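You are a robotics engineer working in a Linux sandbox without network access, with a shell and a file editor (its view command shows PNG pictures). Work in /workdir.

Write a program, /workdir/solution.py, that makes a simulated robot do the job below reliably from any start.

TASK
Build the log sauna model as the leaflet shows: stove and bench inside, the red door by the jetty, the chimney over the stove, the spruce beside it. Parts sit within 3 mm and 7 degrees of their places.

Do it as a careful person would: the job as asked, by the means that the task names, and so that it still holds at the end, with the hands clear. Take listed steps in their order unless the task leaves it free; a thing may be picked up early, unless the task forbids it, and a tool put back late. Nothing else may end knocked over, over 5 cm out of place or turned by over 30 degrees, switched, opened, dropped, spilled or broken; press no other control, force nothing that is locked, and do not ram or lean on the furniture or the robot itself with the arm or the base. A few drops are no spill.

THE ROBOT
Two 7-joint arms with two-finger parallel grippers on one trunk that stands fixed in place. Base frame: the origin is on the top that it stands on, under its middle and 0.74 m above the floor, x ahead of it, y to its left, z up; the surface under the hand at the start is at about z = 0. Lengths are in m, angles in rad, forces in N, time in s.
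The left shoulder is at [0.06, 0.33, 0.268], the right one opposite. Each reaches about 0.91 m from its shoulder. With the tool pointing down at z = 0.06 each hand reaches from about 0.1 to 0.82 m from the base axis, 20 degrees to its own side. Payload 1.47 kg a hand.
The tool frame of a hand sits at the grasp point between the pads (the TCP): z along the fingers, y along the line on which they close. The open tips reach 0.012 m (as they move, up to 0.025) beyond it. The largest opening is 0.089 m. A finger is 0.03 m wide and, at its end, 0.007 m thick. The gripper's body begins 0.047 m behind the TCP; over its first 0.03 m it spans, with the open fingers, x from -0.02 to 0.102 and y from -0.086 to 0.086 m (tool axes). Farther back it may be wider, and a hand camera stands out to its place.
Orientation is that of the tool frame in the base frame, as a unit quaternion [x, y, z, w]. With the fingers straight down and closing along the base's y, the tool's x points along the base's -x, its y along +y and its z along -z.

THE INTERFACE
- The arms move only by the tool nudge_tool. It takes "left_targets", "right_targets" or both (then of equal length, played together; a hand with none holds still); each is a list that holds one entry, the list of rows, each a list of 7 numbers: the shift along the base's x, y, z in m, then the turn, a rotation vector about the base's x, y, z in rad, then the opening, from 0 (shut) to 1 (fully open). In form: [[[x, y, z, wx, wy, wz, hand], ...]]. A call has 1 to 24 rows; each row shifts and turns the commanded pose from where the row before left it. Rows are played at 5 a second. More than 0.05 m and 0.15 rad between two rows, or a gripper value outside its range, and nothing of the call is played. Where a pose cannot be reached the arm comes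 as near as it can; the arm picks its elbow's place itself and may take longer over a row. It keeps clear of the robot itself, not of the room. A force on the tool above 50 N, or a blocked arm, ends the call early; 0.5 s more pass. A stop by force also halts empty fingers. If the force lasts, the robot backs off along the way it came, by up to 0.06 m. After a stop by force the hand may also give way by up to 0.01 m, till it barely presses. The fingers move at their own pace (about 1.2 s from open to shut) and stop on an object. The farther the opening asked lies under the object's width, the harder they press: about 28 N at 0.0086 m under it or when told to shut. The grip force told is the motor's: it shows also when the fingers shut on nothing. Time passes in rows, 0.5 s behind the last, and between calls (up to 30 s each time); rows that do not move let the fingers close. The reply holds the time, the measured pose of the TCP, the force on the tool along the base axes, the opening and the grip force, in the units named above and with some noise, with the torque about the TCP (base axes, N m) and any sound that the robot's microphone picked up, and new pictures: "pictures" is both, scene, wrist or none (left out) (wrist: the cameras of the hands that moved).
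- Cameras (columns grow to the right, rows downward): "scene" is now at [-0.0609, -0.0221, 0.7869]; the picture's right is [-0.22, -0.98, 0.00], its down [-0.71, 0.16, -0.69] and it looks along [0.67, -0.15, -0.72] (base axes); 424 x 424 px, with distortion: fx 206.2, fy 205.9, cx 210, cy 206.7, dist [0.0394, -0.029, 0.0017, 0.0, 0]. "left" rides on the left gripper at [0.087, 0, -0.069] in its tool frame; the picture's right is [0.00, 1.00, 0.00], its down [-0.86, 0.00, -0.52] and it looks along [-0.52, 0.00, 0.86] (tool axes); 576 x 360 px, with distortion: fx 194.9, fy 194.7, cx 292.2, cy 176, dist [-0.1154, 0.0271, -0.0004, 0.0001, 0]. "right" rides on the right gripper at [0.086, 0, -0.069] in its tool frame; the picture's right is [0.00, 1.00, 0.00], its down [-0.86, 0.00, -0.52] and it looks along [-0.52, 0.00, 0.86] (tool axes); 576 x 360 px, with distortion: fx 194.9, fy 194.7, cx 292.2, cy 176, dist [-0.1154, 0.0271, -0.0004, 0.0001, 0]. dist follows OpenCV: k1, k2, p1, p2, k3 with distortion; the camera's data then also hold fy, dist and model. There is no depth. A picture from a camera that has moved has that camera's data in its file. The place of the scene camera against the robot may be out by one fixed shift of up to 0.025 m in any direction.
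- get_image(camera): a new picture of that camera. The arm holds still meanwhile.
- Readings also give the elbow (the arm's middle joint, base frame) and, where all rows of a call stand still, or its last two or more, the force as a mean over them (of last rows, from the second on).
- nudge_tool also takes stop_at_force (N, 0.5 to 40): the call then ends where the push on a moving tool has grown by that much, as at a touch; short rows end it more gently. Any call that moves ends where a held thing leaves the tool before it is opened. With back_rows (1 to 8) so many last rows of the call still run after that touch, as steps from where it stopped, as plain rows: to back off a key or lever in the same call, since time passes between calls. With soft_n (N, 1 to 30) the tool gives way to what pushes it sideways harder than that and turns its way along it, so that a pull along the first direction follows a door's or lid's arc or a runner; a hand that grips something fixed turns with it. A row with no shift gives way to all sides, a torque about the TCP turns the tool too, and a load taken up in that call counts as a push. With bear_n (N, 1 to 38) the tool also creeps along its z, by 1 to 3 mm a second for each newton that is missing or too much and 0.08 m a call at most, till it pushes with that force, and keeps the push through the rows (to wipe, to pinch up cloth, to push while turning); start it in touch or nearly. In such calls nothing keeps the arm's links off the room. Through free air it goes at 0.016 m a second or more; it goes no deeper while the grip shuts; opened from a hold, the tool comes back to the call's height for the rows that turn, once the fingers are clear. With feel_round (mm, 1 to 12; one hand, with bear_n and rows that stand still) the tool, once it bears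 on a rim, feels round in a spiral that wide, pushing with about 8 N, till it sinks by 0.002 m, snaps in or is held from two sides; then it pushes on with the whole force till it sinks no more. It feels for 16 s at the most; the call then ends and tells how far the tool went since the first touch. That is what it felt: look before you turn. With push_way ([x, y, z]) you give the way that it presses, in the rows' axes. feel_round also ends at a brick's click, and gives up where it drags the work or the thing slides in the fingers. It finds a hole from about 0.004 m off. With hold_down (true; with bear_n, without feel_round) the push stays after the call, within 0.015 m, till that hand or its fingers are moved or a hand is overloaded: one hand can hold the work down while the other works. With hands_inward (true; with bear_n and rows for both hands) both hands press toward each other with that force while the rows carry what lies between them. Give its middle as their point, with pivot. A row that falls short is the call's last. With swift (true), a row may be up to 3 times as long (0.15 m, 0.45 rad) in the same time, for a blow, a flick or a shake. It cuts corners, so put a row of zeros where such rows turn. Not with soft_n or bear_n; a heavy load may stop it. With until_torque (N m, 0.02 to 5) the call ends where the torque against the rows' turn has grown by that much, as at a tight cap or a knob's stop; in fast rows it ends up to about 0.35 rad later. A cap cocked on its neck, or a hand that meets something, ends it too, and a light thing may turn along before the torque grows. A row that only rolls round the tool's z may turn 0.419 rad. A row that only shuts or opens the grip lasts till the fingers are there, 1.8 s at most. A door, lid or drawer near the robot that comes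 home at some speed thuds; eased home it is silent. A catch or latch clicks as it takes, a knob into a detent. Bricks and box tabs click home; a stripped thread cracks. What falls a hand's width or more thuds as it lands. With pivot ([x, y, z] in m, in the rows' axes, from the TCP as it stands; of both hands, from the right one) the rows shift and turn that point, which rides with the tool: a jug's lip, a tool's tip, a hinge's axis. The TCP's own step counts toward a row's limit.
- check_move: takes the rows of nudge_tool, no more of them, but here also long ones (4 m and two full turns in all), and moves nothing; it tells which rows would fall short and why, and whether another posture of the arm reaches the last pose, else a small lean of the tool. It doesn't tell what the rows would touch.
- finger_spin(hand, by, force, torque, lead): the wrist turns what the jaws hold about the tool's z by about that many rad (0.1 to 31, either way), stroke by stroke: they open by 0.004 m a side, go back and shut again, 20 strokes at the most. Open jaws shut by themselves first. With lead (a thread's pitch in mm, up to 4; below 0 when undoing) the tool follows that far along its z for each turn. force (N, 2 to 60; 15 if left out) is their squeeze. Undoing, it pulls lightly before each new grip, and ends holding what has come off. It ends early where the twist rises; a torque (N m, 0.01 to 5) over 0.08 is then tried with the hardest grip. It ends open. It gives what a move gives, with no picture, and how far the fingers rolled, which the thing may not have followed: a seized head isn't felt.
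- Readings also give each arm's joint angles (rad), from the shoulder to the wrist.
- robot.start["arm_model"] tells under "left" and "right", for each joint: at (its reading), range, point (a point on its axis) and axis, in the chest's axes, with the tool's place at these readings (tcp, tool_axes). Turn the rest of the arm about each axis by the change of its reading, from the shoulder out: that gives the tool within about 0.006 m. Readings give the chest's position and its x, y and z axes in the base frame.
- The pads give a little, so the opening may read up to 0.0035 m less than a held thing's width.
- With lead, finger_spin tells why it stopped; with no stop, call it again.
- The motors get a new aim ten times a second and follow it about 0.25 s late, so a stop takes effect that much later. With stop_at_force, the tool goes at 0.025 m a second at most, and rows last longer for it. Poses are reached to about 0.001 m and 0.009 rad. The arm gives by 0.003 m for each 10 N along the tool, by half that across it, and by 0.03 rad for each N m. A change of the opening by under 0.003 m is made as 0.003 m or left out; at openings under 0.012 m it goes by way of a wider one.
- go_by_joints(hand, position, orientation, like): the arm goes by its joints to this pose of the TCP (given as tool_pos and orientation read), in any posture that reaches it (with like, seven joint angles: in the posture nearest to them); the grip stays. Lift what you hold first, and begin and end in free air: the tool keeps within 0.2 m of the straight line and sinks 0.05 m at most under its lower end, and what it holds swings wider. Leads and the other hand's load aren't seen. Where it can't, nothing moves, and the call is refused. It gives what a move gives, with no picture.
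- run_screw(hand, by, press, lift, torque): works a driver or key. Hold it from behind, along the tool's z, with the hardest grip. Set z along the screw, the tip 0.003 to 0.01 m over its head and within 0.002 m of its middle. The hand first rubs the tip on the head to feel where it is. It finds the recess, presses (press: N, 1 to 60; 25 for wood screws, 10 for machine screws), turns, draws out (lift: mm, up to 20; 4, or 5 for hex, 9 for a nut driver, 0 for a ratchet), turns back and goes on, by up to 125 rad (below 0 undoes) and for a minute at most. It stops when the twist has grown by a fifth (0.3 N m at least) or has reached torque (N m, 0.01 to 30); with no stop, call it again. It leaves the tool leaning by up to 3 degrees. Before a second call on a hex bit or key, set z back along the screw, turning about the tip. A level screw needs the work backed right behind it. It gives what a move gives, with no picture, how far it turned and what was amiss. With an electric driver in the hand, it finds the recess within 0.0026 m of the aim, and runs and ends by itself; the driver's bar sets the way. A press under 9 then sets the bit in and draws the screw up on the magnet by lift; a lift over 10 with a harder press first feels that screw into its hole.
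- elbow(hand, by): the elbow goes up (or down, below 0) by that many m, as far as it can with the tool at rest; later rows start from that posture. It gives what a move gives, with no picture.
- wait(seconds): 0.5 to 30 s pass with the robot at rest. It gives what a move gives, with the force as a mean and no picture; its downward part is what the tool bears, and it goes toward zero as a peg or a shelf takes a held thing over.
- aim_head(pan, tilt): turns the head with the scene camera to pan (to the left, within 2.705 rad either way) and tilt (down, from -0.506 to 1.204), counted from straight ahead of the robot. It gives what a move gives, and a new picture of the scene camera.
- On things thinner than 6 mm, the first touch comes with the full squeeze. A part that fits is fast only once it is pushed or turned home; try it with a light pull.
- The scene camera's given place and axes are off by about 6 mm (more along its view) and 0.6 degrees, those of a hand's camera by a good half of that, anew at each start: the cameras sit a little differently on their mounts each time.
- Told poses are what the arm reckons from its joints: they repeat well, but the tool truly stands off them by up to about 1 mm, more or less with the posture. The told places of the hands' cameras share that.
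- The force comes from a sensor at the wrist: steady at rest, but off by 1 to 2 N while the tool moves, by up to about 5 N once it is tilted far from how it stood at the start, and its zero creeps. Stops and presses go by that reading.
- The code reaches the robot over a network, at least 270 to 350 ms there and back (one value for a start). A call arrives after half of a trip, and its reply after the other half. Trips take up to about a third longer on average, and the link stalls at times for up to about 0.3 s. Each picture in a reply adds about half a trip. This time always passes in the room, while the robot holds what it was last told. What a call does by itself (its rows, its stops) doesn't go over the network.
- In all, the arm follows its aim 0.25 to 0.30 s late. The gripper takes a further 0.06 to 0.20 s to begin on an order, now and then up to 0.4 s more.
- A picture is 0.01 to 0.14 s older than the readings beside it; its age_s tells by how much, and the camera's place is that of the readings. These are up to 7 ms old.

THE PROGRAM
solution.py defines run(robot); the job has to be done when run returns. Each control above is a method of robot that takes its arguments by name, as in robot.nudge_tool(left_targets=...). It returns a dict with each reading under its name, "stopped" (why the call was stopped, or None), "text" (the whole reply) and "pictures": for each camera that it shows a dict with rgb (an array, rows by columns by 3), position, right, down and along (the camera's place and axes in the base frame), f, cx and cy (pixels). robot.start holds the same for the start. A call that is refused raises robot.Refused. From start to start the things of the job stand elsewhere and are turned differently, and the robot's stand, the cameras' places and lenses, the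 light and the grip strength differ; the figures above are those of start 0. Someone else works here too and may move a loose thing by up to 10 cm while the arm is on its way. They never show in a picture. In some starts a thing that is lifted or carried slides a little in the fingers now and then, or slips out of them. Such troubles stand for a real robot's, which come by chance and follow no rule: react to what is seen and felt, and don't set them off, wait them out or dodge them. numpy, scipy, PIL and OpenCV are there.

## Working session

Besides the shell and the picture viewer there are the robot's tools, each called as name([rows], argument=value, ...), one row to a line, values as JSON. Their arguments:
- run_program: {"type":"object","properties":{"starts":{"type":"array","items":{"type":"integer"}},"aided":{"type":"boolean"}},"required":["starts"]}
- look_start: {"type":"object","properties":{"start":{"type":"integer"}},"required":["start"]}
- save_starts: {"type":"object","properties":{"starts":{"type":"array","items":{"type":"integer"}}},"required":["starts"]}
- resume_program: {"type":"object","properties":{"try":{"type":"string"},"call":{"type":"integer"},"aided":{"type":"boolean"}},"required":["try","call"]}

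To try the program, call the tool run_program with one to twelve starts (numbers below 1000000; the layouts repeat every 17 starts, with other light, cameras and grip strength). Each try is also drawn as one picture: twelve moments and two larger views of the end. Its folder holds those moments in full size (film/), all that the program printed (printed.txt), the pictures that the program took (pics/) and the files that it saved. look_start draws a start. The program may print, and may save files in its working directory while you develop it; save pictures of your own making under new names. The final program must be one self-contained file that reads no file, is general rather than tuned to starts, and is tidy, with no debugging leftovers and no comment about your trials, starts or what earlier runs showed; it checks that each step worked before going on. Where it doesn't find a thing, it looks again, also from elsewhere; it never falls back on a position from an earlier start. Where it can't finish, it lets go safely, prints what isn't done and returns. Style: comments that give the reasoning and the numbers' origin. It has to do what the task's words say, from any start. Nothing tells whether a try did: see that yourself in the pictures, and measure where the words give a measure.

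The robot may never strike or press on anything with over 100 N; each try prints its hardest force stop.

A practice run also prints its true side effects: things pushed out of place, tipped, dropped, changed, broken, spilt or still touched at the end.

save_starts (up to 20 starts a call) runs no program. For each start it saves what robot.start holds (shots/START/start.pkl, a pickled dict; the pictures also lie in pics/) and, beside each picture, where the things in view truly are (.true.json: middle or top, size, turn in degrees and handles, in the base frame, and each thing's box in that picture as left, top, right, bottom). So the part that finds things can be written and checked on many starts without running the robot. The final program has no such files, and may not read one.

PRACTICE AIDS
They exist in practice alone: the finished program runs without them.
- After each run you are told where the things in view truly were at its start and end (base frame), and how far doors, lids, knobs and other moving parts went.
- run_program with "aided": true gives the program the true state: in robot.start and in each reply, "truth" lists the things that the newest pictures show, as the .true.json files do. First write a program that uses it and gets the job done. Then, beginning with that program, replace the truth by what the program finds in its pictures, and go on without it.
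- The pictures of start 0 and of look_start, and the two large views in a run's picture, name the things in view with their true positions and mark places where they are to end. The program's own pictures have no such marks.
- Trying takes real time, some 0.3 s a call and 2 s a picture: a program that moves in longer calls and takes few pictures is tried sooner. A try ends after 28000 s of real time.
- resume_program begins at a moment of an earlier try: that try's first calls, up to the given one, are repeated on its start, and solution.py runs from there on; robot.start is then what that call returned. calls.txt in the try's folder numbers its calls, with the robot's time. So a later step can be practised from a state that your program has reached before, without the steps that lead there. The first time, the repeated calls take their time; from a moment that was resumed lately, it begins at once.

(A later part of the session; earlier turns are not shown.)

run_program(starts=[133,107,108,109,110,111])

```text
start 133: the program ran to its end; ended at 1117 s after 509 calls; force stops 0; side effects: none; picture: runs/035_start133/film.png
truly, at the start (base frame, m): sauna plinth middle [0.56, -0.459, 0.015], turned 92.0 degrees; model stove middle [0.595, -0.857, 0.027], turned -79.0 degrees; model sauna bench middle [0.681, -0.835, 0.025], turned 18.0 degrees; door log middle [0.67, -0.215, 0.019], turned 90.0 degrees; long log middle [0.626, -0.215, 0.019], turned 90.0 degrees; short log middle [0.653, -0.676, 0.019], turned 90.0 degrees; short log middle [0.607, -0.676, 0.019], turned 90.0 degrees; door log middle [0.582, -0.215, 0.019], turned 90.0 degrees; long log middle [0.538, -0.215, 0.019], turned 90.0 degrees; short log middle [0.561,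 -0.676, 0.019], turned 90.0 degrees; short log middle [0.515, -0.676, 0.019], turned 90.0 degrees; door log middle [0.494, -0.215, 0.019], turned 90.0 degrees; long log middle [0.45, -0.215, 0.019], turned 90.0 degrees; model gable middle [0.469, -0.676, 0.03], turned 90.0 degrees; model gable middle [0.421, -0.704, 0.03], turned -101.0 degrees; model roof middle [0.491, -0.876, 0.039], turned 92.0 degrees
truly, at the end (base frame, m): sauna plinth middle [0.56, -0.459, 0.015], turned 92.0 degrees; model sauna bench middle [0.544, -0.515, 0.029], turned 92.0 degrees; door log middle [0.584, -0.479, 0.071], turned 93.0 degrees; long log middle [0.501, -0.483, 0.031], turned 93.0 degrees; short log middle [0.539, -0.419, 0.061], turned -177.0 degrees; short log middle [0.546, -0.543, 0.061], turned -177.0 degrees; door log middle [0.585, -0.479, 0.031], turned 92.0 degrees; long log middle [0.5, -0.483, 0.051], turned 93.0 degrees; short log middle [0.539, -0.419, 0.041], turned 3.0 degrees; short log middle [0.545, -0.543, 0.041], turned -178.0 degrees; door log middle [0.584, -0.479, 0.051], turned 93.0 degrees; long log middle [0.5, -0.484, 0.071], turned 93.0 degrees; model gable middle [0.545, -0.543, 0.092], turned -177.0 degrees; model gable middle [0.539, -0.42, 0.092], turned 3.0 degrees; model roof middle [0.542, -0.481, 0.101], turned 93.0 degrees; model chimney middle [0.54, -0.446, 0.14], turned 92.0 degrees
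The sauna is built.

start 107: the program ran to its end; ended at 1236 s after 569 calls; force stops 0; side effects: none; picture: runs/035_start107/film.png
truly, at the start (base frame, m): sauna plinth middle [0.55, -0.098, 0.015], turned 89.0 degrees; model stove middle [0.64, -0.545, 0.027], turned 90.0 degrees; model sauna bench middle [0.661, -0.489, 0.025], turned 160.0 degrees; door log middle [0.66, 0.142, 0.019], turned 92.0 degrees; long log middle [0.616, 0.14, 0.019], turned 92.0 degrees; short log middle [0.651, -0.376, 0.019], turned 79.0 degrees; short log middle [0.607, -0.326, 0.019], turned 90.0 degrees; door log middle [0.572, 0.138, 0.019], turned 92.0 degrees; long log middle [0.528, 0.137, 0.019], turned 92.0 degrees; short log middle [0.561, -0.326, 0.019], turned 90.0 degrees; short log middle [0.515, -0.326, 0.019], turned 90.0 degrees; door log middle [0.484, 0.135, 0.019], turned 92.0 degrees; long log middle [0.44, 0.133, 0.019], turned 92.0 degrees; model gable middle [0.469, -0.326, 0.03], turned 90.0 degrees; model gable middle [0.423, -0.326, 0.03], turned 90.0 degrees; model roof middle [0.467, -0.52, 0.039], turned 28.0 degrees
truly, at the end (base frame, m): sauna plinth middle [0.55, -0.098, 0.015], turned 89.0 degrees; door log middle [0.573, -0.121, 0.071], turned 88.0 degrees; long log middle [0.489, -0.119, 0.051], turned -91.0 degrees; door log middle [0.573, -0.121, 0.031], turned 88.0 degrees; long log middle [0.489, -0.119, 0.071], turned 88.0 degrees; short log middle [0.53, -0.182, 0.041], turned 179.0 degrees; short log middle [0.529, -0.182, 0.061], turned 179.0 degrees; door log middle [0.573, -0.121, 0.051], turned 89.0 degrees; long log middle [0.489, -0.118, 0.031], turned 88.0 degrees; model gable middle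 [0.529, -0.182, 0.092], turned 179.0 degrees; model roof middle [0.531, -0.119, 0.101], turned 89.0 degrees; model chimney middle [0.532, -0.084, 0.14], turned 88.0 degrees; model spruce middle [0.521, -0.006, 0.047], turned -91.0 degrees; junior t-shirt middle [0.31, 0.611, 0.039], its own corners (two of the hem, then the upper outer ends) [[0.315, 0.692, 0.006], [0.333, 0.616, 0.005], [0.212, 0.595, 0.005], [0.383, 0.672, 0.007]], the middle of its top edge [0.257, 0.519, 0.006], 17% lying open; shirt tub middle [0.3, 0.62, 0.045], turned 180.0 degrees
The sauna is built.

start 108: the program ran to its end; ended at 1526 s after 687 calls; force stops 0; side effects: none; picture: runs/035_start108/film.png
truly, at the start (base frame, m): sauna plinth middle [0.46, -0.363, 0.015], turned -91.0 degrees; model stove middle [0.668, -0.813, 0.027], turned -113.0 degrees; model sauna bench middle [0.606, -0.781, 0.025], turned 87.0 degrees; door log middle [0.668, -0.116, 0.019], turned 93.0 degrees; long log middle [0.624, -0.118, 0.019], turned 93.0 degrees; short log middle [0.663, -0.541, 0.019], turned 84.0 degrees; short log middle [0.607, -0.576, 0.019], turned 90.0 degrees; door log middle [0.58, -0.12, 0.019], turned 93.0 degrees; long log middle [0.536, -0.122, 0.019], turned 93.0 degrees; short log middle [0.561, -0.576, 0.019], turned 90.0 degrees; short log middle [0.515, -0.576, 0.019], turned 90.0 degrees; door log middle [0.492, -0.124, 0.019], turned 93.0 degrees; long log middle [0.448, -0.126, 0.019], turned 93.0 degrees; model gable middle [0.469, -0.576, 0.03], turned 90.0 degrees; model gable middle [0.406, -0.598, 0.03], turned -56.0 degrees; model roof middle [0.448, -0.782, 0.037], turned 93.0 degrees
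truly, at the end (base frame, m): sauna plinth middle [0.46, -0.363, 0.015], turned -91.0 degrees; door log middle [0.438, -0.34, 0.071], turned -91.0 degrees; long log middle [0.521, -0.342, 0.031], turned 89.0 degrees; short log middle [0.478, -0.403, 0.041], turned -2.0 degrees; short log middle [0.478, -0.403, 0.061], turned -1.0 degrees; door log middle [0.437, -0.34, 0.031], turned 89.0 degrees; long log middle [0.522, -0.342, 0.071], turned -91.0 degrees; door log middle [0.438, -0.339, 0.051], turned -92.0 degrees; long log middle [0.522, -0.342, 0.051], turned -92.0 degrees; model gable middle [0.478, -0.403, 0.092], turned -1.0 degrees; model roof middle [0.48, -0.341, 0.101], turned -91.0 degrees; model chimney middle [0.479, -0.376, 0.14], turned -1.0 degrees; model spruce middle [0.488, -0.455, 0.047], turned 177.0 degrees; gable board middle [0.535, -0.665, 0.005], turned 90.0 degrees; sauna leaflet middle [0.233, -0.402, 0.133], turned 91.0 degrees
Trying again, since stopped (right hand): the held thing left the tool; the commanded pose is now the measured one.
Trying again, since the bench has slipped out of the fingers.
Trying again, since stopped (right hand): the held thing left the tool; the commanded pose is now the measured one.
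Trying again, since the bench has slipped out of the fingers.
Trying again, since the short log has slipped out of the fingers.
The sauna is built.

start 109: the program ran to its end; ended at 1107 s after 488 calls; force stops 0; side effects: none; picture: runs/035_start109/film.png
truly, at the start (base frame, m): sauna plinth middle [0.47, 0.131, 0.015], turned 90.0 degrees; model stove middle [0.688, -0.344, 0.018], turned -41.0 degrees; model sauna bench middle [0.701, -0.27, 0.021], turned -70.0 degrees; door log middle [0.683, 0.4, 0.018], turned -115.0 degrees; long log middle [0.618, 0.372, 0.019], turned 89.0 degrees; short log middle [0.696, -0.023, 0.016], turned -127.0 degrees; short log middle [0.602, -0.059, 0.019], turned -79.0 degrees; door log middle [0.574, 0.372, 0.019], turned 89.0 degrees; long log middle [0.53, 0.373, 0.019], turned 89.0 degrees; short log middle [0.561, -0.076, 0.019], turned 90.0 degrees; short log middle [0.515, -0.076, 0.019], turned 90.0 degrees; door log middle [0.486, 0.373, 0.019], turned 89.0 degrees; long log middle [0.442, 0.374, 0.019], turned 89.0 degrees; model gable middle [0.469, -0.076, 0.03], turned 90.0 degrees; model gable middle [0.423, -0.076, 0.03], turned 90.0 degrees; model roof middle [0.43, -0.307, 0.035], turned 170.0 degrees
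truly, at the end (base frame, m): sauna plinth middle [0.47, 0.131, 0.015], turned 90.0 degrees; door log middle [0.495, 0.109, 0.051], turned -90.0 degrees; long log middle [0.411, 0.108, 0.051], turned 90.0 degrees; short log middle [0.453, 0.046, 0.041], turned 0.0 degrees; door log middle [0.495, 0.109, 0.031], turned -90.0 degrees; long log middle [0.411, 0.108, 0.031], turned -90.0 degrees; short log middle [0.453, 0.046, 0.061], turned -180.0 degrees; door log middle [0.494, 0.109, 0.071], turned 90.0 degrees; long log middle [0.41, 0.108, 0.071], turned 90.0 degrees; model gable middle [0.453, 0.046, 0.092], turned -180.0 degrees; model roof middle [0.452, 0.109, 0.101], turned 91.0 degrees; model chimney middle [0.452, 0.144, 0.14], turned 90.0 degrees; model spruce middle [0.44, 0.223, 0.047], turned 89.0 degrees; junior t-shirt middle [0.31, 0.861, 0.039], its own corners (two of the hem, then the upper outer ends) [[0.315, 0.942, 0.006], [0.333, 0.866, 0.005], [0.212, 0.845, 0.005], [0.383, 0.922, 0.007]], the middle of its top edge [0.257, 0.769, 0.006], 17% lying open; shirt tub middle [0.3, 0.87, 0.045], turned 180.0 degrees
Trying again, since the door log did not show where it had been seen.
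The sauna is built.

start 110: the program ran to its end; ended at 1159 s after 397 calls; force stops 0; side effects: none; picture: runs/035_start110/film.png
truly, at the start (base frame, m): sauna plinth middle [0.558, -0.445, 0.015], turned -166.0 degrees; model sauna bench middle [0.645, -0.841, 0.025], turned -25.0 degrees; door log middle [0.67, -0.215, 0.019], turned 90.0 degrees; long log middle [0.626, -0.215, 0.019], turned 90.0 degrees; short log middle [0.695, -0.741, 0.016], turned -63.0 degrees; short log middle [0.607, -0.676, 0.019], turned 90.0 degrees; door log middle [0.582, -0.215, 0.019], turned 90.0 degrees; long log middle [0.538, -0.215, 0.019], turned 90.0 degrees; short log middle [0.561, -0.676, 0.019], turned 90.0 degrees; short log middle [0.515, -0.676, 0.019], turned 90.0 degrees; door log middle [0.494, -0.215, 0.019], turned 90.0 degrees; long log middle [0.45, -0.215, 0.019], turned 90.0 degrees; model gable middle [0.469, -0.676, 0.03], turned 90.0 degrees; model gable middle [0.41, -0.649, 0.03], turned -112.0 degrees; model roof middle [0.477, -0.901, 0.035], turned 11.0 degrees; model chimney middle [0.389, -0.236, 0.03], turned -120.0 degrees
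truly, at the end (base frame, m): sauna plinth middle [0.558, -0.445, 0.015], turned -166.0 degrees; model stove middle [0.693, -0.963, 0.011], turned 81.0 degrees; model sauna bench middle [0.449, 0.017, 0.016], turned 120.0 degrees; door log middle [0.67, -0.215, 0.019], turned 90.0 degrees; long log middle [0.626, -0.215, 0.019], turned 90.0 degrees; short log middle [0.695, -0.741, 0.016], turned -63.0 degrees; short log middle [0.607, -0.676, 0.019], turned 90.0 degrees; door log middle [0.582, -0.215, 0.019], turned 90.0 degrees; long log middle [0.538, -0.215, 0.019], turned 90.0 degrees; short log middle [0.561, -0.676, 0.019], turned 90.0 degrees; short log middle [0.515, -0.676, 0.019], turned 90.0 degrees; door log middle [0.494, -0.215, 0.019], turned 90.0 degrees; long log middle [0.45, -0.215, 0.019], turned 90.0 degrees; model gable middle [0.469, -0.676, 0.03], turned 90.0 degrees; model gable middle [0.41, -0.649, 0.03], turned -112.0 degrees; model roof middle [0.477, -0.901, 0.035], turned 11.0 degrees
Trying again, since the stove did not show where it had been seen.
Trying again, since the hands cannot get at the stove.
Trying again, since the hands cannot get at the stove.
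Trying again, since the hands cannot get at the stove.
Trying again, since the hands cannot get at the stove.
Trying again, since the hands cannot get at the stove.
Trying again, since the hands cannot get at the stove.
Trying again, since the hands cannot get at the stove.
Trying again, since the hands cannot get at the stove.
Trying again, since the hands cannot get at the stove.
Trying again, since the hands cannot get at the stove.
Trying again, since the hands cannot get at the stove.
Trying again, since the hands cannot get at the stove.
Trying again, since the hands cannot get at the stove.
Not in place: stove, bench, door log, long log, short log, short log, door log, long log, short log, short log, door log, long log, gable, gable, roof, chimney, spruce

start 111: the program ran to its end; ended at 1271 s after 566 calls; force stops 0; side effects: none; picture: runs/035_start111/film.png
truly, at the start (base frame, m): sauna plinth middle [0.579, -0.156, 0.015], turned 27.0 degrees; model stove middle [0.613, -0.591, 0.027], turned -52.0 degrees; model sauna bench middle [0.658, -0.52, 0.025], turned 58.0 degrees; door log middle [0.67, 0.085, 0.019], turned 90.0 degrees; long log middle [0.626, 0.085, 0.019], turned 90.0 degrees; short log middle [0.71, -0.379, 0.007], turned -92.0 degrees; short log middle [0.607, -0.376, 0.019], turned 90.0 degrees; door log middle [0.582, 0.085, 0.019], turned 90.0 degrees; long log middle [0.538, 0.085, 0.019], turned 90.0 degrees; short log middle [0.561, -0.376, 0.019], turned 90.0 degrees; short log middle [0.515, -0.376, 0.019], turned 90.0 degrees; door log middle [0.494, 0.085, 0.019], turned 90.0 degrees; long log middle [0.45, 0.085, 0.019], turned 90.0 degrees; model gable middle [0.469, -0.376, 0.03],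 turned 90.0 degrees; model gable middle [0.423, -0.376, 0.03], turned 90.0 degrees; model roof middle [0.457, -0.57, 0.039], turned 66.0 degrees
truly, at the end (base frame, m): sauna plinth middle [0.579, -0.156, 0.015], turned 27.0 degrees; door log middle [0.57, -0.187, 0.071], turned 27.0 degrees; long log middle [0.533, -0.112, 0.031], turned -153.0 degrees; short log middle [0.607, -0.122, 0.061], turned 117.0 degrees; short log middle [0.607, -0.122, 0.041], turned -63.0 degrees; door log middle [0.571, -0.187, 0.031], turned -154.0 degrees; long log middle [0.533, -0.112, 0.051], turned 27.0 degrees; short log middle [0.496, -0.177, 0.041], turned 117.0 degrees; short log middle [0.496, -0.178, 0.061], turned 117.0 degrees; door log middle [0.57, -0.188, 0.051], turned 27.0 degrees; long log middle [0.532, -0.112, 0.071], turned 27.0 degrees; model gable middle [0.496, -0.177, 0.092], turned 117.0 degrees; model roof middle [0.551, -0.149, 0.101], turned 27.0 degrees; model chimney middle [0.582, -0.133, 0.14], turned 27.0 degrees; junior t-shirt middle [0.31, 0.561, 0.039], its own corners (two of the hem, then the upper outer ends) [[0.315, 0.642, 0.006], [0.333, 0.566, 0.005], [0.212, 0.545, 0.005], [0.383, 0.622, 0.007]], the middle of its top edge [0.257, 0.469, 0.006], 17% lying open; shirt tub middle [0.3, 0.57, 0.045], turned 180.0 degrees
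Trying again, since the stove did not show where it had been seen.
Trying again, since the fingers did not get hold of the bench.
Trying again, since the door log has slipped out of the fingers.
Trying again, since the long log has slipped out of the fingers.
The sauna is built.
```

```bash
cd /workdir && cat runs/035_start110/printed.txt | head -30; ls runs/035_start110 runs/035_start110/pics | head -80; wc -l runs/035_start110/calls.txt; head -60 runs/035_start110/calls.txt
```

```text
Trying again, since the stove did not show where it had been seen.
Trying again, since the hands cannot get at the stove.
Trying again, since the hands cannot get at the stove.
Trying again, since the hands cannot get at the stove.
Trying again, since the hands cannot get at the stove.
Trying again, since the hands cannot get at the stove.
Trying again, since the hands cannot get at the stove.
Trying again, since the hands cannot get at the stove.
Trying again, since the hands cannot get at the stove.
Trying again, since the hands cannot get at the stove.
Trying again, since the hands cannot get at the stove.
Trying again, since the hands cannot get at the stove.
Trying again, since the hands cannot get at the stove.
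Trying again, since the hands cannot get at the stove.
Not in place: stove, bench, door log, long log, short log, short log, door log, long log, short log, short log, door log, long log, gable, gable, roof, chimney, spruce
runs/035_start110:
calls.txt
film
film.png
pics
printed.txt
solution.py

runs/035_start110/pics:
000_left.json
000_left.png
000_right.json
000_right.png
000_scene.json
000_scene.png
007_right.json
007_right.png
009_right.json
009_right.png
013_right.json
013_right.png
015_right.json
015_right.png
018_right.json
018_right.png
021_right.json
021_right.png
023_right.json
023_right.png
026_right.json
026_right.png
029_right.json
029_right.png
031_right.json
031_right.png
034_right.json
034_right.png
036_right.json
036_right.png
039_right.json
039_right.png
041_right.json
041_right.png
044_right.json
044_right.png
048_right.json
048_right.png
051_right.json
051_right.png
053_right.json
053_right.png
057_right.json
057_right.png
060_right.json
060_right.png
062_right.json
062_right.png
067_right.json
067_right.png
071_right.json
071_right.png
073_right.json
073_right.png
077_right.json
077_right.png
079_right.json
079_right.png
098_right.json
098_right.png
100_right.json
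100_right.png
104_right.json
104_right.png
108_right.json
108_right.png
113_right.json
113_right.png
117_right.json
117_right.png
120_right.json
397 runs/035_start110/calls.txt
1 3.5 s go_by_joints
2 5.5 s go_by_joints
3 8.8 s go_by_joints
4 10.7 s go_by_joints
5 11.8 s nudge_tool
6 14.5 s go_by_joints
7 16.3 s nudge_tool
8 25.9 s go_by_joints
9 27.8 s nudge_tool
10 29.7 s go_by_joints
11 30.8 s nudge_tool
12 35.4 s go_by_joints
13 36.4 s nudge_tool
14 43.2 s go_by_joints
15 44.3 s nudge_tool
16 48.0 s go_by_joints
17 49.1 s nudge_tool
18 50.9 s go_by_joints
19 51.9 s nudge_tool
20 54.5 s go_by_joints
21 56.3 s nudge_tool
22 58.1 s go_by_joints
23 59.1 s nudge_tool
24 61.8 s go_by_joints
25 63.6 s nudge_tool
26 65.4 s go_by_joints
27 66.5 s nudge_tool
28 68.5 s go_by_joints
29 69.5 s nudge_tool
30 71.5 s go_by_joints
31 72.6 s nudge_tool
32 74.3 s go_by_joints
33 75.4 s nudge_tool
34 108.3 s go_by_joints
35 109.7 s go_by_joints
36 111.6 s nudge_tool
37 116.8 s go_by_joints
38 117.9 s nudge_tool
39 121.3 s go_by_joints
40 122.3 s nudge_tool
41 130.9 s go_by_joints
42 133.1 s go_by_joints
43 135.0 s nudge_tool
44 140.2 s go_by_joints
45 141.2 s nudge_tool
46 144.6 s go_by_joints
47 145.6 s nudge_tool
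48 155.4 s go_by_joints
49 157.2 s go_by_joints
50 159.3 s nudge_tool
51 160.3 s nudge_tool
52 162.9 s nudge_tool
53 166.4 s go_by_joints
54 167.5 s nudge_tool
55 171.1 s go_by_joints
56 172.1 s nudge_tool
57 183.6 s go_by_joints
58 184.7 s go_by_joints
59 185.8 s nudge_tool
60 188.2 s go_by_joints
```

View /workdir/runs/035_start110/film.png

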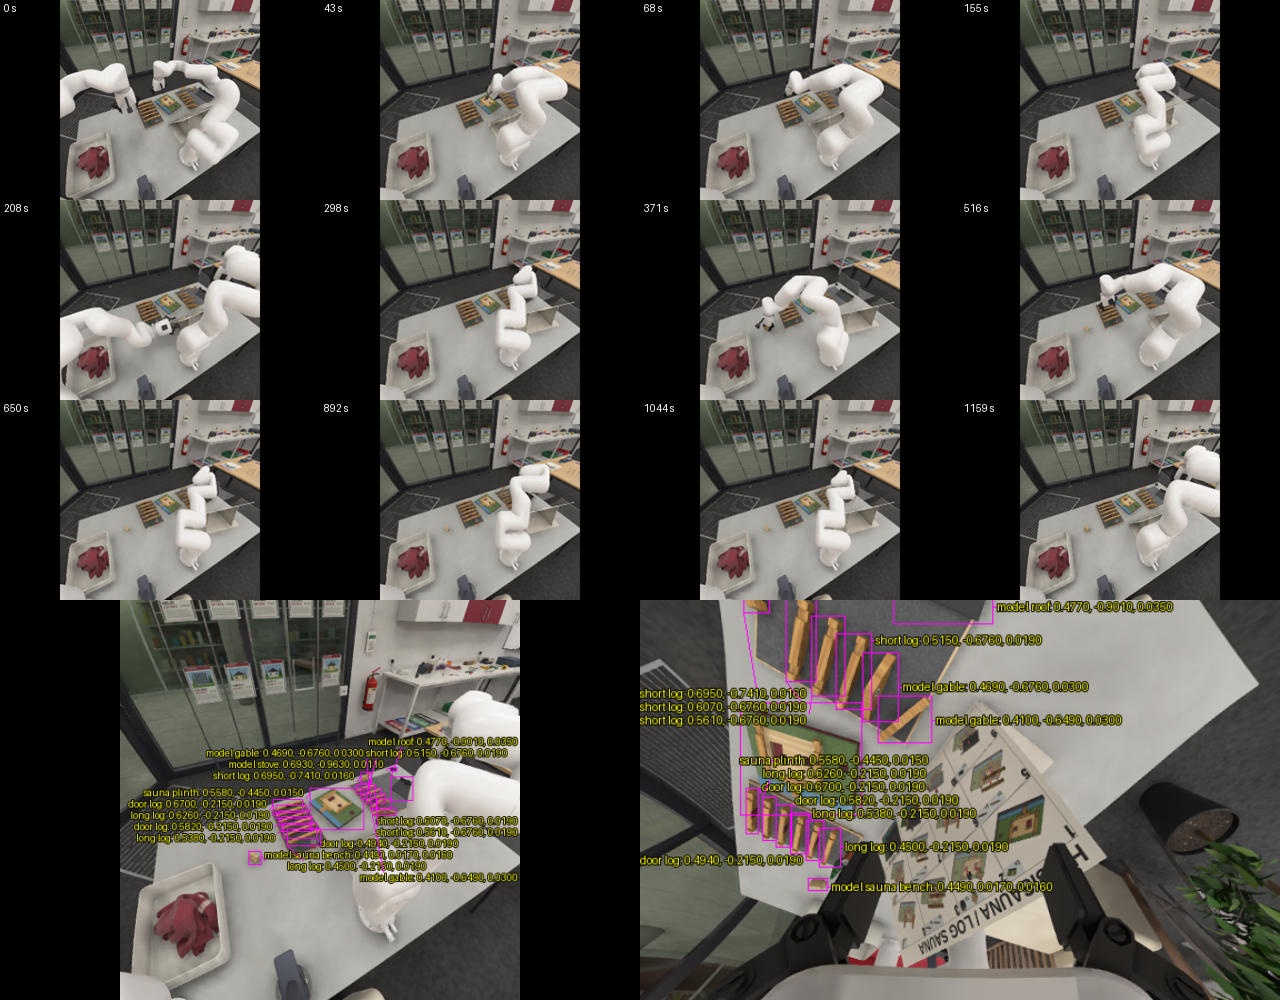

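save_starts(starts=[110])

```text
shots/110: start.pkl, pics/000_scene.true.json, pics/000_right.true.json, pics/000_left.true.json
```

```bash
cd /workdir && ls runs/035_start110/pics/*.png | sed 's/.*\///' | tr '\n' ' '; echo; sed -n 60,200p runs/035_start110/calls.txt | tr '\n' ';'; cat dev/offl.py
```

```text
000_left.png 000_right.png 000_scene.png 007_right.png 009_right.png 013_right.png 015_right.png 018_right.png 021_right.png 023_right.png 026_right.png 029_right.png 031_right.png 034_right.png 036_right.png 039_right.png 041_right.png 044_right.png 048_right.png 051_right.png 053_right.png 057_right.png 060_right.png 062_right.png 067_right.png 071_right.png 073_right.png 077_right.png 079_right.png 098_right.png 100_right.png 104_right.png 108_right.png 113_right.png 117_right.png 120_right.png 124_right.png 128_right.png 133_right.png 138_right.png 145_right.png 151_right.png 160_right.png 165_right.png 170_right.png 174_right.png 179_right.png 183_right.png 188_right.png 192_right.png 197_right.png 201_right.png 205_right.png 207_right.png 210_right.png 212_right.png 214_right.png 216_right.png 218_right.png 220_right.png 223_right.png 225_right.png 227_right.png 231_right.png 234_right.png 237_right.png 241_right.png 243_right.png 245_right.png 249_right.png 254_right.png 258_right.png 262_right.png 267_right.png 271_right.png 275_right.png 280_right.png 284_right.png 288_right.png 293_right.png 297_right.png 301_right.png 305_right.png 310_right.png 314_right.png 317_right.png 321_right.png 325_right.png 327_right.png 329_right.png 331_right.png 333_right.png 335_right.png 337_right.png 339_right.png 342_right.png 344_right.png 346_right.png 349_right.png 352_right.png 354_right.png 357_right.png 359_right.png 361_right.png 366_right.png 370_right.png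 374_right.png 378_right.png 382_right.png 387_right.png 391_right.png 395_right.png 399_right.png 404_right.png 408_right.png 412_right.png 416_right.png 420_right.png 424_right.png 428_right.png 430_right.png 444_right.png 446_right.png 
60 188.2 s go_by_joints;61 190.1 s nudge_tool;62 195.7 s nudge_tool;63 197.7 s go_by_joints;64 200.0 s go_by_joints;65 202.8 s go_by_joints;66 203.9 s go_by_joints;67 208.0 s nudge_tool;68 210.1 s nudge_tool;69 219.5 s nudge_tool;70 221.3 s nudge_tool;71 224.0 s nudge_tool;72 226.6 s go_by_joints;73 229.5 s go_by_joints;74 231.0 s go_by_joints;75 233.7 s go_by_joints;76 235.5 s nudge_tool;77 237.5 s go_by_joints;78 238.6 s nudge_tool;79 246.8 s go_by_joints;80 249.3 s nudge_tool;81 250.3 s nudge_tool;82 252.8 s nudge_tool;83 255.1 s go_by_joints;84 258.3 s nudge_tool;85 259.4 s nudge_tool;86 261.3 s nudge_tool;87 266.5 s go_by_joints;88 269.1 s nudge_tool;89 270.1 s nudge_tool;90 277.6 s nudge_tool;91 280.9 s go_by_joints;92 281.9 s nudge_tool;93 283.6 s nudge_tool;94 286.6 s go_by_joints;95 287.7 s nudge_tool;96 298.3 s go_by_joints;97 301.2 s nudge_tool;98 302.2 s nudge_tool;99 304.1 s nudge_tool;100 308.3 s go_by_joints;101 309.9 s nudge_tool;102 310.9 s nudge_tool;103 312.5 s nudge_tool;104 315.1 s go_by_joints;105 317.6 s nudge_tool;106 318.6 s nudge_tool;107 328.1 s nudge_tool;108 332.7 s go_by_joints;109 335.6 s nudge_tool;110 336.7 s nudge_tool;111 338.8 s nudge_tool;112 340.4 s nudge_tool;113 342.3 s nudge_tool;114 344.5 s nudge_tool;115 346.7 s nudge_tool;116 348.8 s nudge_tool;117 349.9 s nudge_tool;118 351.7 s nudge_tool;119 354.5 s go_by_joints;120 356.8 s go_by_joints;121 360.4 s nudge_tool;122 361.5 s nudge_tool;123 363.6 s nudge_tool;124 365.2 s nudge_tool;125 366.4 s nudge_tool;126 369.2 s nudge_tool;127 370.7 s nudge_tool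;128 372.7 s nudge_tool;129 374.5 s nudge_tool;130 375.6 s nudge_tool;131 381.1 s nudge_tool;132 383.1 s go_by_joints;133 384.9 s go_by_joints;134 389.0 s nudge_tool;135 390.1 s nudge_tool;136 392.4 s nudge_tool;137 396.1 s go_by_joints;138 398.0 s nudge_tool;139 399.1 s nudge_tool;140 400.8 s nudge_tool;141 406.3 s go_by_joints;142 408.9 s nudge_tool;143 410.0 s nudge_tool;144 417.4 s nudge_tool;145 420.3 s go_by_joints;146 424.6 s nudge_tool;147 425.8 s nudge_tool;148 428.0 s nudge_tool;149 432.2 s go_by_joints;150 434.3 s nudge_tool;151 435.4 s nudge_tool;152 437.2 s nudge_tool;153 439.5 s go_by_joints;154 442.1 s nudge_tool;155 443.2 s nudge_tool;156 450.6 s nudge_tool;157 452.1 s go_by_joints;158 455.0 s nudge_tool;159 456.1 s nudge_tool;160 457.9 s nudge_tool;161 460.8 s go_by_joints;162 463.5 s nudge_tool;163 464.5 s nudge_tool;164 466.7 s nudge_tool;165 471.0 s go_by_joints;166 473.4 s nudge_tool;167 474.5 s nudge_tool;168 478.6 s nudge_tool;169 481.8 s go_by_joints;170 483.8 s go_by_joints;171 485.6 s nudge_tool;172 487.6 s go_by_joints;173 488.6 s nudge_tool;174 497.5 s go_by_joints;175 499.4 s nudge_tool;176 501.1 s go_by_joints;177 502.2 s nudge_tool;178 504.0 s go_by_joints;179 505.0 s nudge_tool;180 506.9 s go_by_joints;181 508.0 s nudge_tool;182 509.8 s go_by_joints;183 510.9 s nudge_tool;184 512.8 s go_by_joints;185 513.8 s nudge_tool;186 515.9 s go_by_joints;187 517.0 s nudge_tool;188 518.8 s go_by_joints;189 519.9 s nudge_tool;190 521.8 s go_by_joints;191 522.8 s nudge_tool;192 555.7 s go_by_joints;193 557.2 s go_by_joints;194 559.1 s nudge_tool;195 562.9 s go_by_joints;196 564.2 s nudge_tool;197 565.3 s nudge_tool;198 567.0 s nudge_tool;199 572.2 s go_by_joints;200 573.2 s nudge_tool;# notes (dev only)
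04:00 done: legs travel, room_to_robot, distrust, leaflet grip (camera down, flipped wrist), see_load/see_foot/see_plinth via best_fit, seats_near, text order, exception guard (dev prints BUG), MOST_SEARCHES
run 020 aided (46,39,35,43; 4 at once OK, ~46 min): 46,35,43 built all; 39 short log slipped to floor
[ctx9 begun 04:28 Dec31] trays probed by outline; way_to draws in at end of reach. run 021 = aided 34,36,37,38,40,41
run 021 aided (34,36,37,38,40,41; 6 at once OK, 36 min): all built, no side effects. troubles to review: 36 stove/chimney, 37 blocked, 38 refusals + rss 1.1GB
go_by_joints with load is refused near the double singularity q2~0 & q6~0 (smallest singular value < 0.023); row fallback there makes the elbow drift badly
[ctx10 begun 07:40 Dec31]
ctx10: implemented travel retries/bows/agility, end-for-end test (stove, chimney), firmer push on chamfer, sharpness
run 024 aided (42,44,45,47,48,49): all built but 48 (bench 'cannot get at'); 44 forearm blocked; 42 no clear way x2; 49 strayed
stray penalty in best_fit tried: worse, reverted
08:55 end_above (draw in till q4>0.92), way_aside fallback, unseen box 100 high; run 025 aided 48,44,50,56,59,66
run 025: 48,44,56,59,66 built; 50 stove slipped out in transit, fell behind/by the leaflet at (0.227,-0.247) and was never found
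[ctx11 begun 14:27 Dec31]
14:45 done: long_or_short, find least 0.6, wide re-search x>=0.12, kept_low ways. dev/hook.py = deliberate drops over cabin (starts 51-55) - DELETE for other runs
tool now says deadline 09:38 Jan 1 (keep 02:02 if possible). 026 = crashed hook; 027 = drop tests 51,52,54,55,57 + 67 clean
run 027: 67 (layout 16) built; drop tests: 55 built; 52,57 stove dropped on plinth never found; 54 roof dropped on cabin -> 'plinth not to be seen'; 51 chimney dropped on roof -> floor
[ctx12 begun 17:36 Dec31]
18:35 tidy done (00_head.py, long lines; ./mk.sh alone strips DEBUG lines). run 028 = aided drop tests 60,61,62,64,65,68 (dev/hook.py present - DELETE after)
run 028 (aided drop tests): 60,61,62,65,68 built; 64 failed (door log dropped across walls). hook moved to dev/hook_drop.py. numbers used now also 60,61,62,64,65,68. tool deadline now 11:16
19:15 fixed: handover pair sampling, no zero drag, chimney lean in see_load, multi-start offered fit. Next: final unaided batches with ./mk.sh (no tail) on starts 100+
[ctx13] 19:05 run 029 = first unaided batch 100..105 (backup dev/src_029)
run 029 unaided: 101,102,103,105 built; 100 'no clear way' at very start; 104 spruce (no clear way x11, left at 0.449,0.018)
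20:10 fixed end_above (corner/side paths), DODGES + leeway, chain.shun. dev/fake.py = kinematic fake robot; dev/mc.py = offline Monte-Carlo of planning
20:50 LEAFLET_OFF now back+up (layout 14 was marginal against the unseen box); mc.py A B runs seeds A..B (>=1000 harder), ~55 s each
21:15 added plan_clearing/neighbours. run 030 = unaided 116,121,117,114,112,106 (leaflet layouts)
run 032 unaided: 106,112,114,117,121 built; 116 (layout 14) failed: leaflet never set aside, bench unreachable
exec(open('/workdir/dev/load.py').read())
import json
def pics(run):
    out=[]
    for f in sorted(glob.glob(f'/workdir/runs/{run}/pics/*.json'),key=lambda f:int(os.path.basename(f).split('_')[0])):
        d=json.load(open(f)); d['rgb']=cv2.imread(f[:-4]+'png')[...,::-1].copy(); n,side=os.path.basename(f)[:-5].split('_'); out.append((int(n),side,d))
    return out
class Done(BaseException): pass
def replay(run,start):
    """a Builder whose looks return the run's pictures in their order, and whose arms do not move"""
    r=_R(); r.start=pickle.load(open(f'/workdir/shots/{start}/start.pkl','rb')); j=Builder(r)
    queue=[p for p in pics(run) if p[1]!='scene' and p[0]>0]
    def look(arm):
        n,side,d=queue.pop(0); v=View(getattr(j,side).camera,d,FULL_OPENING); v.n=n; j.seen.append(v); return v
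    j.seen=[]; Arm.look=look; Builder.go=lambda *a,**k: None; Builder.open_wide=lambda *a: None
    return j
```

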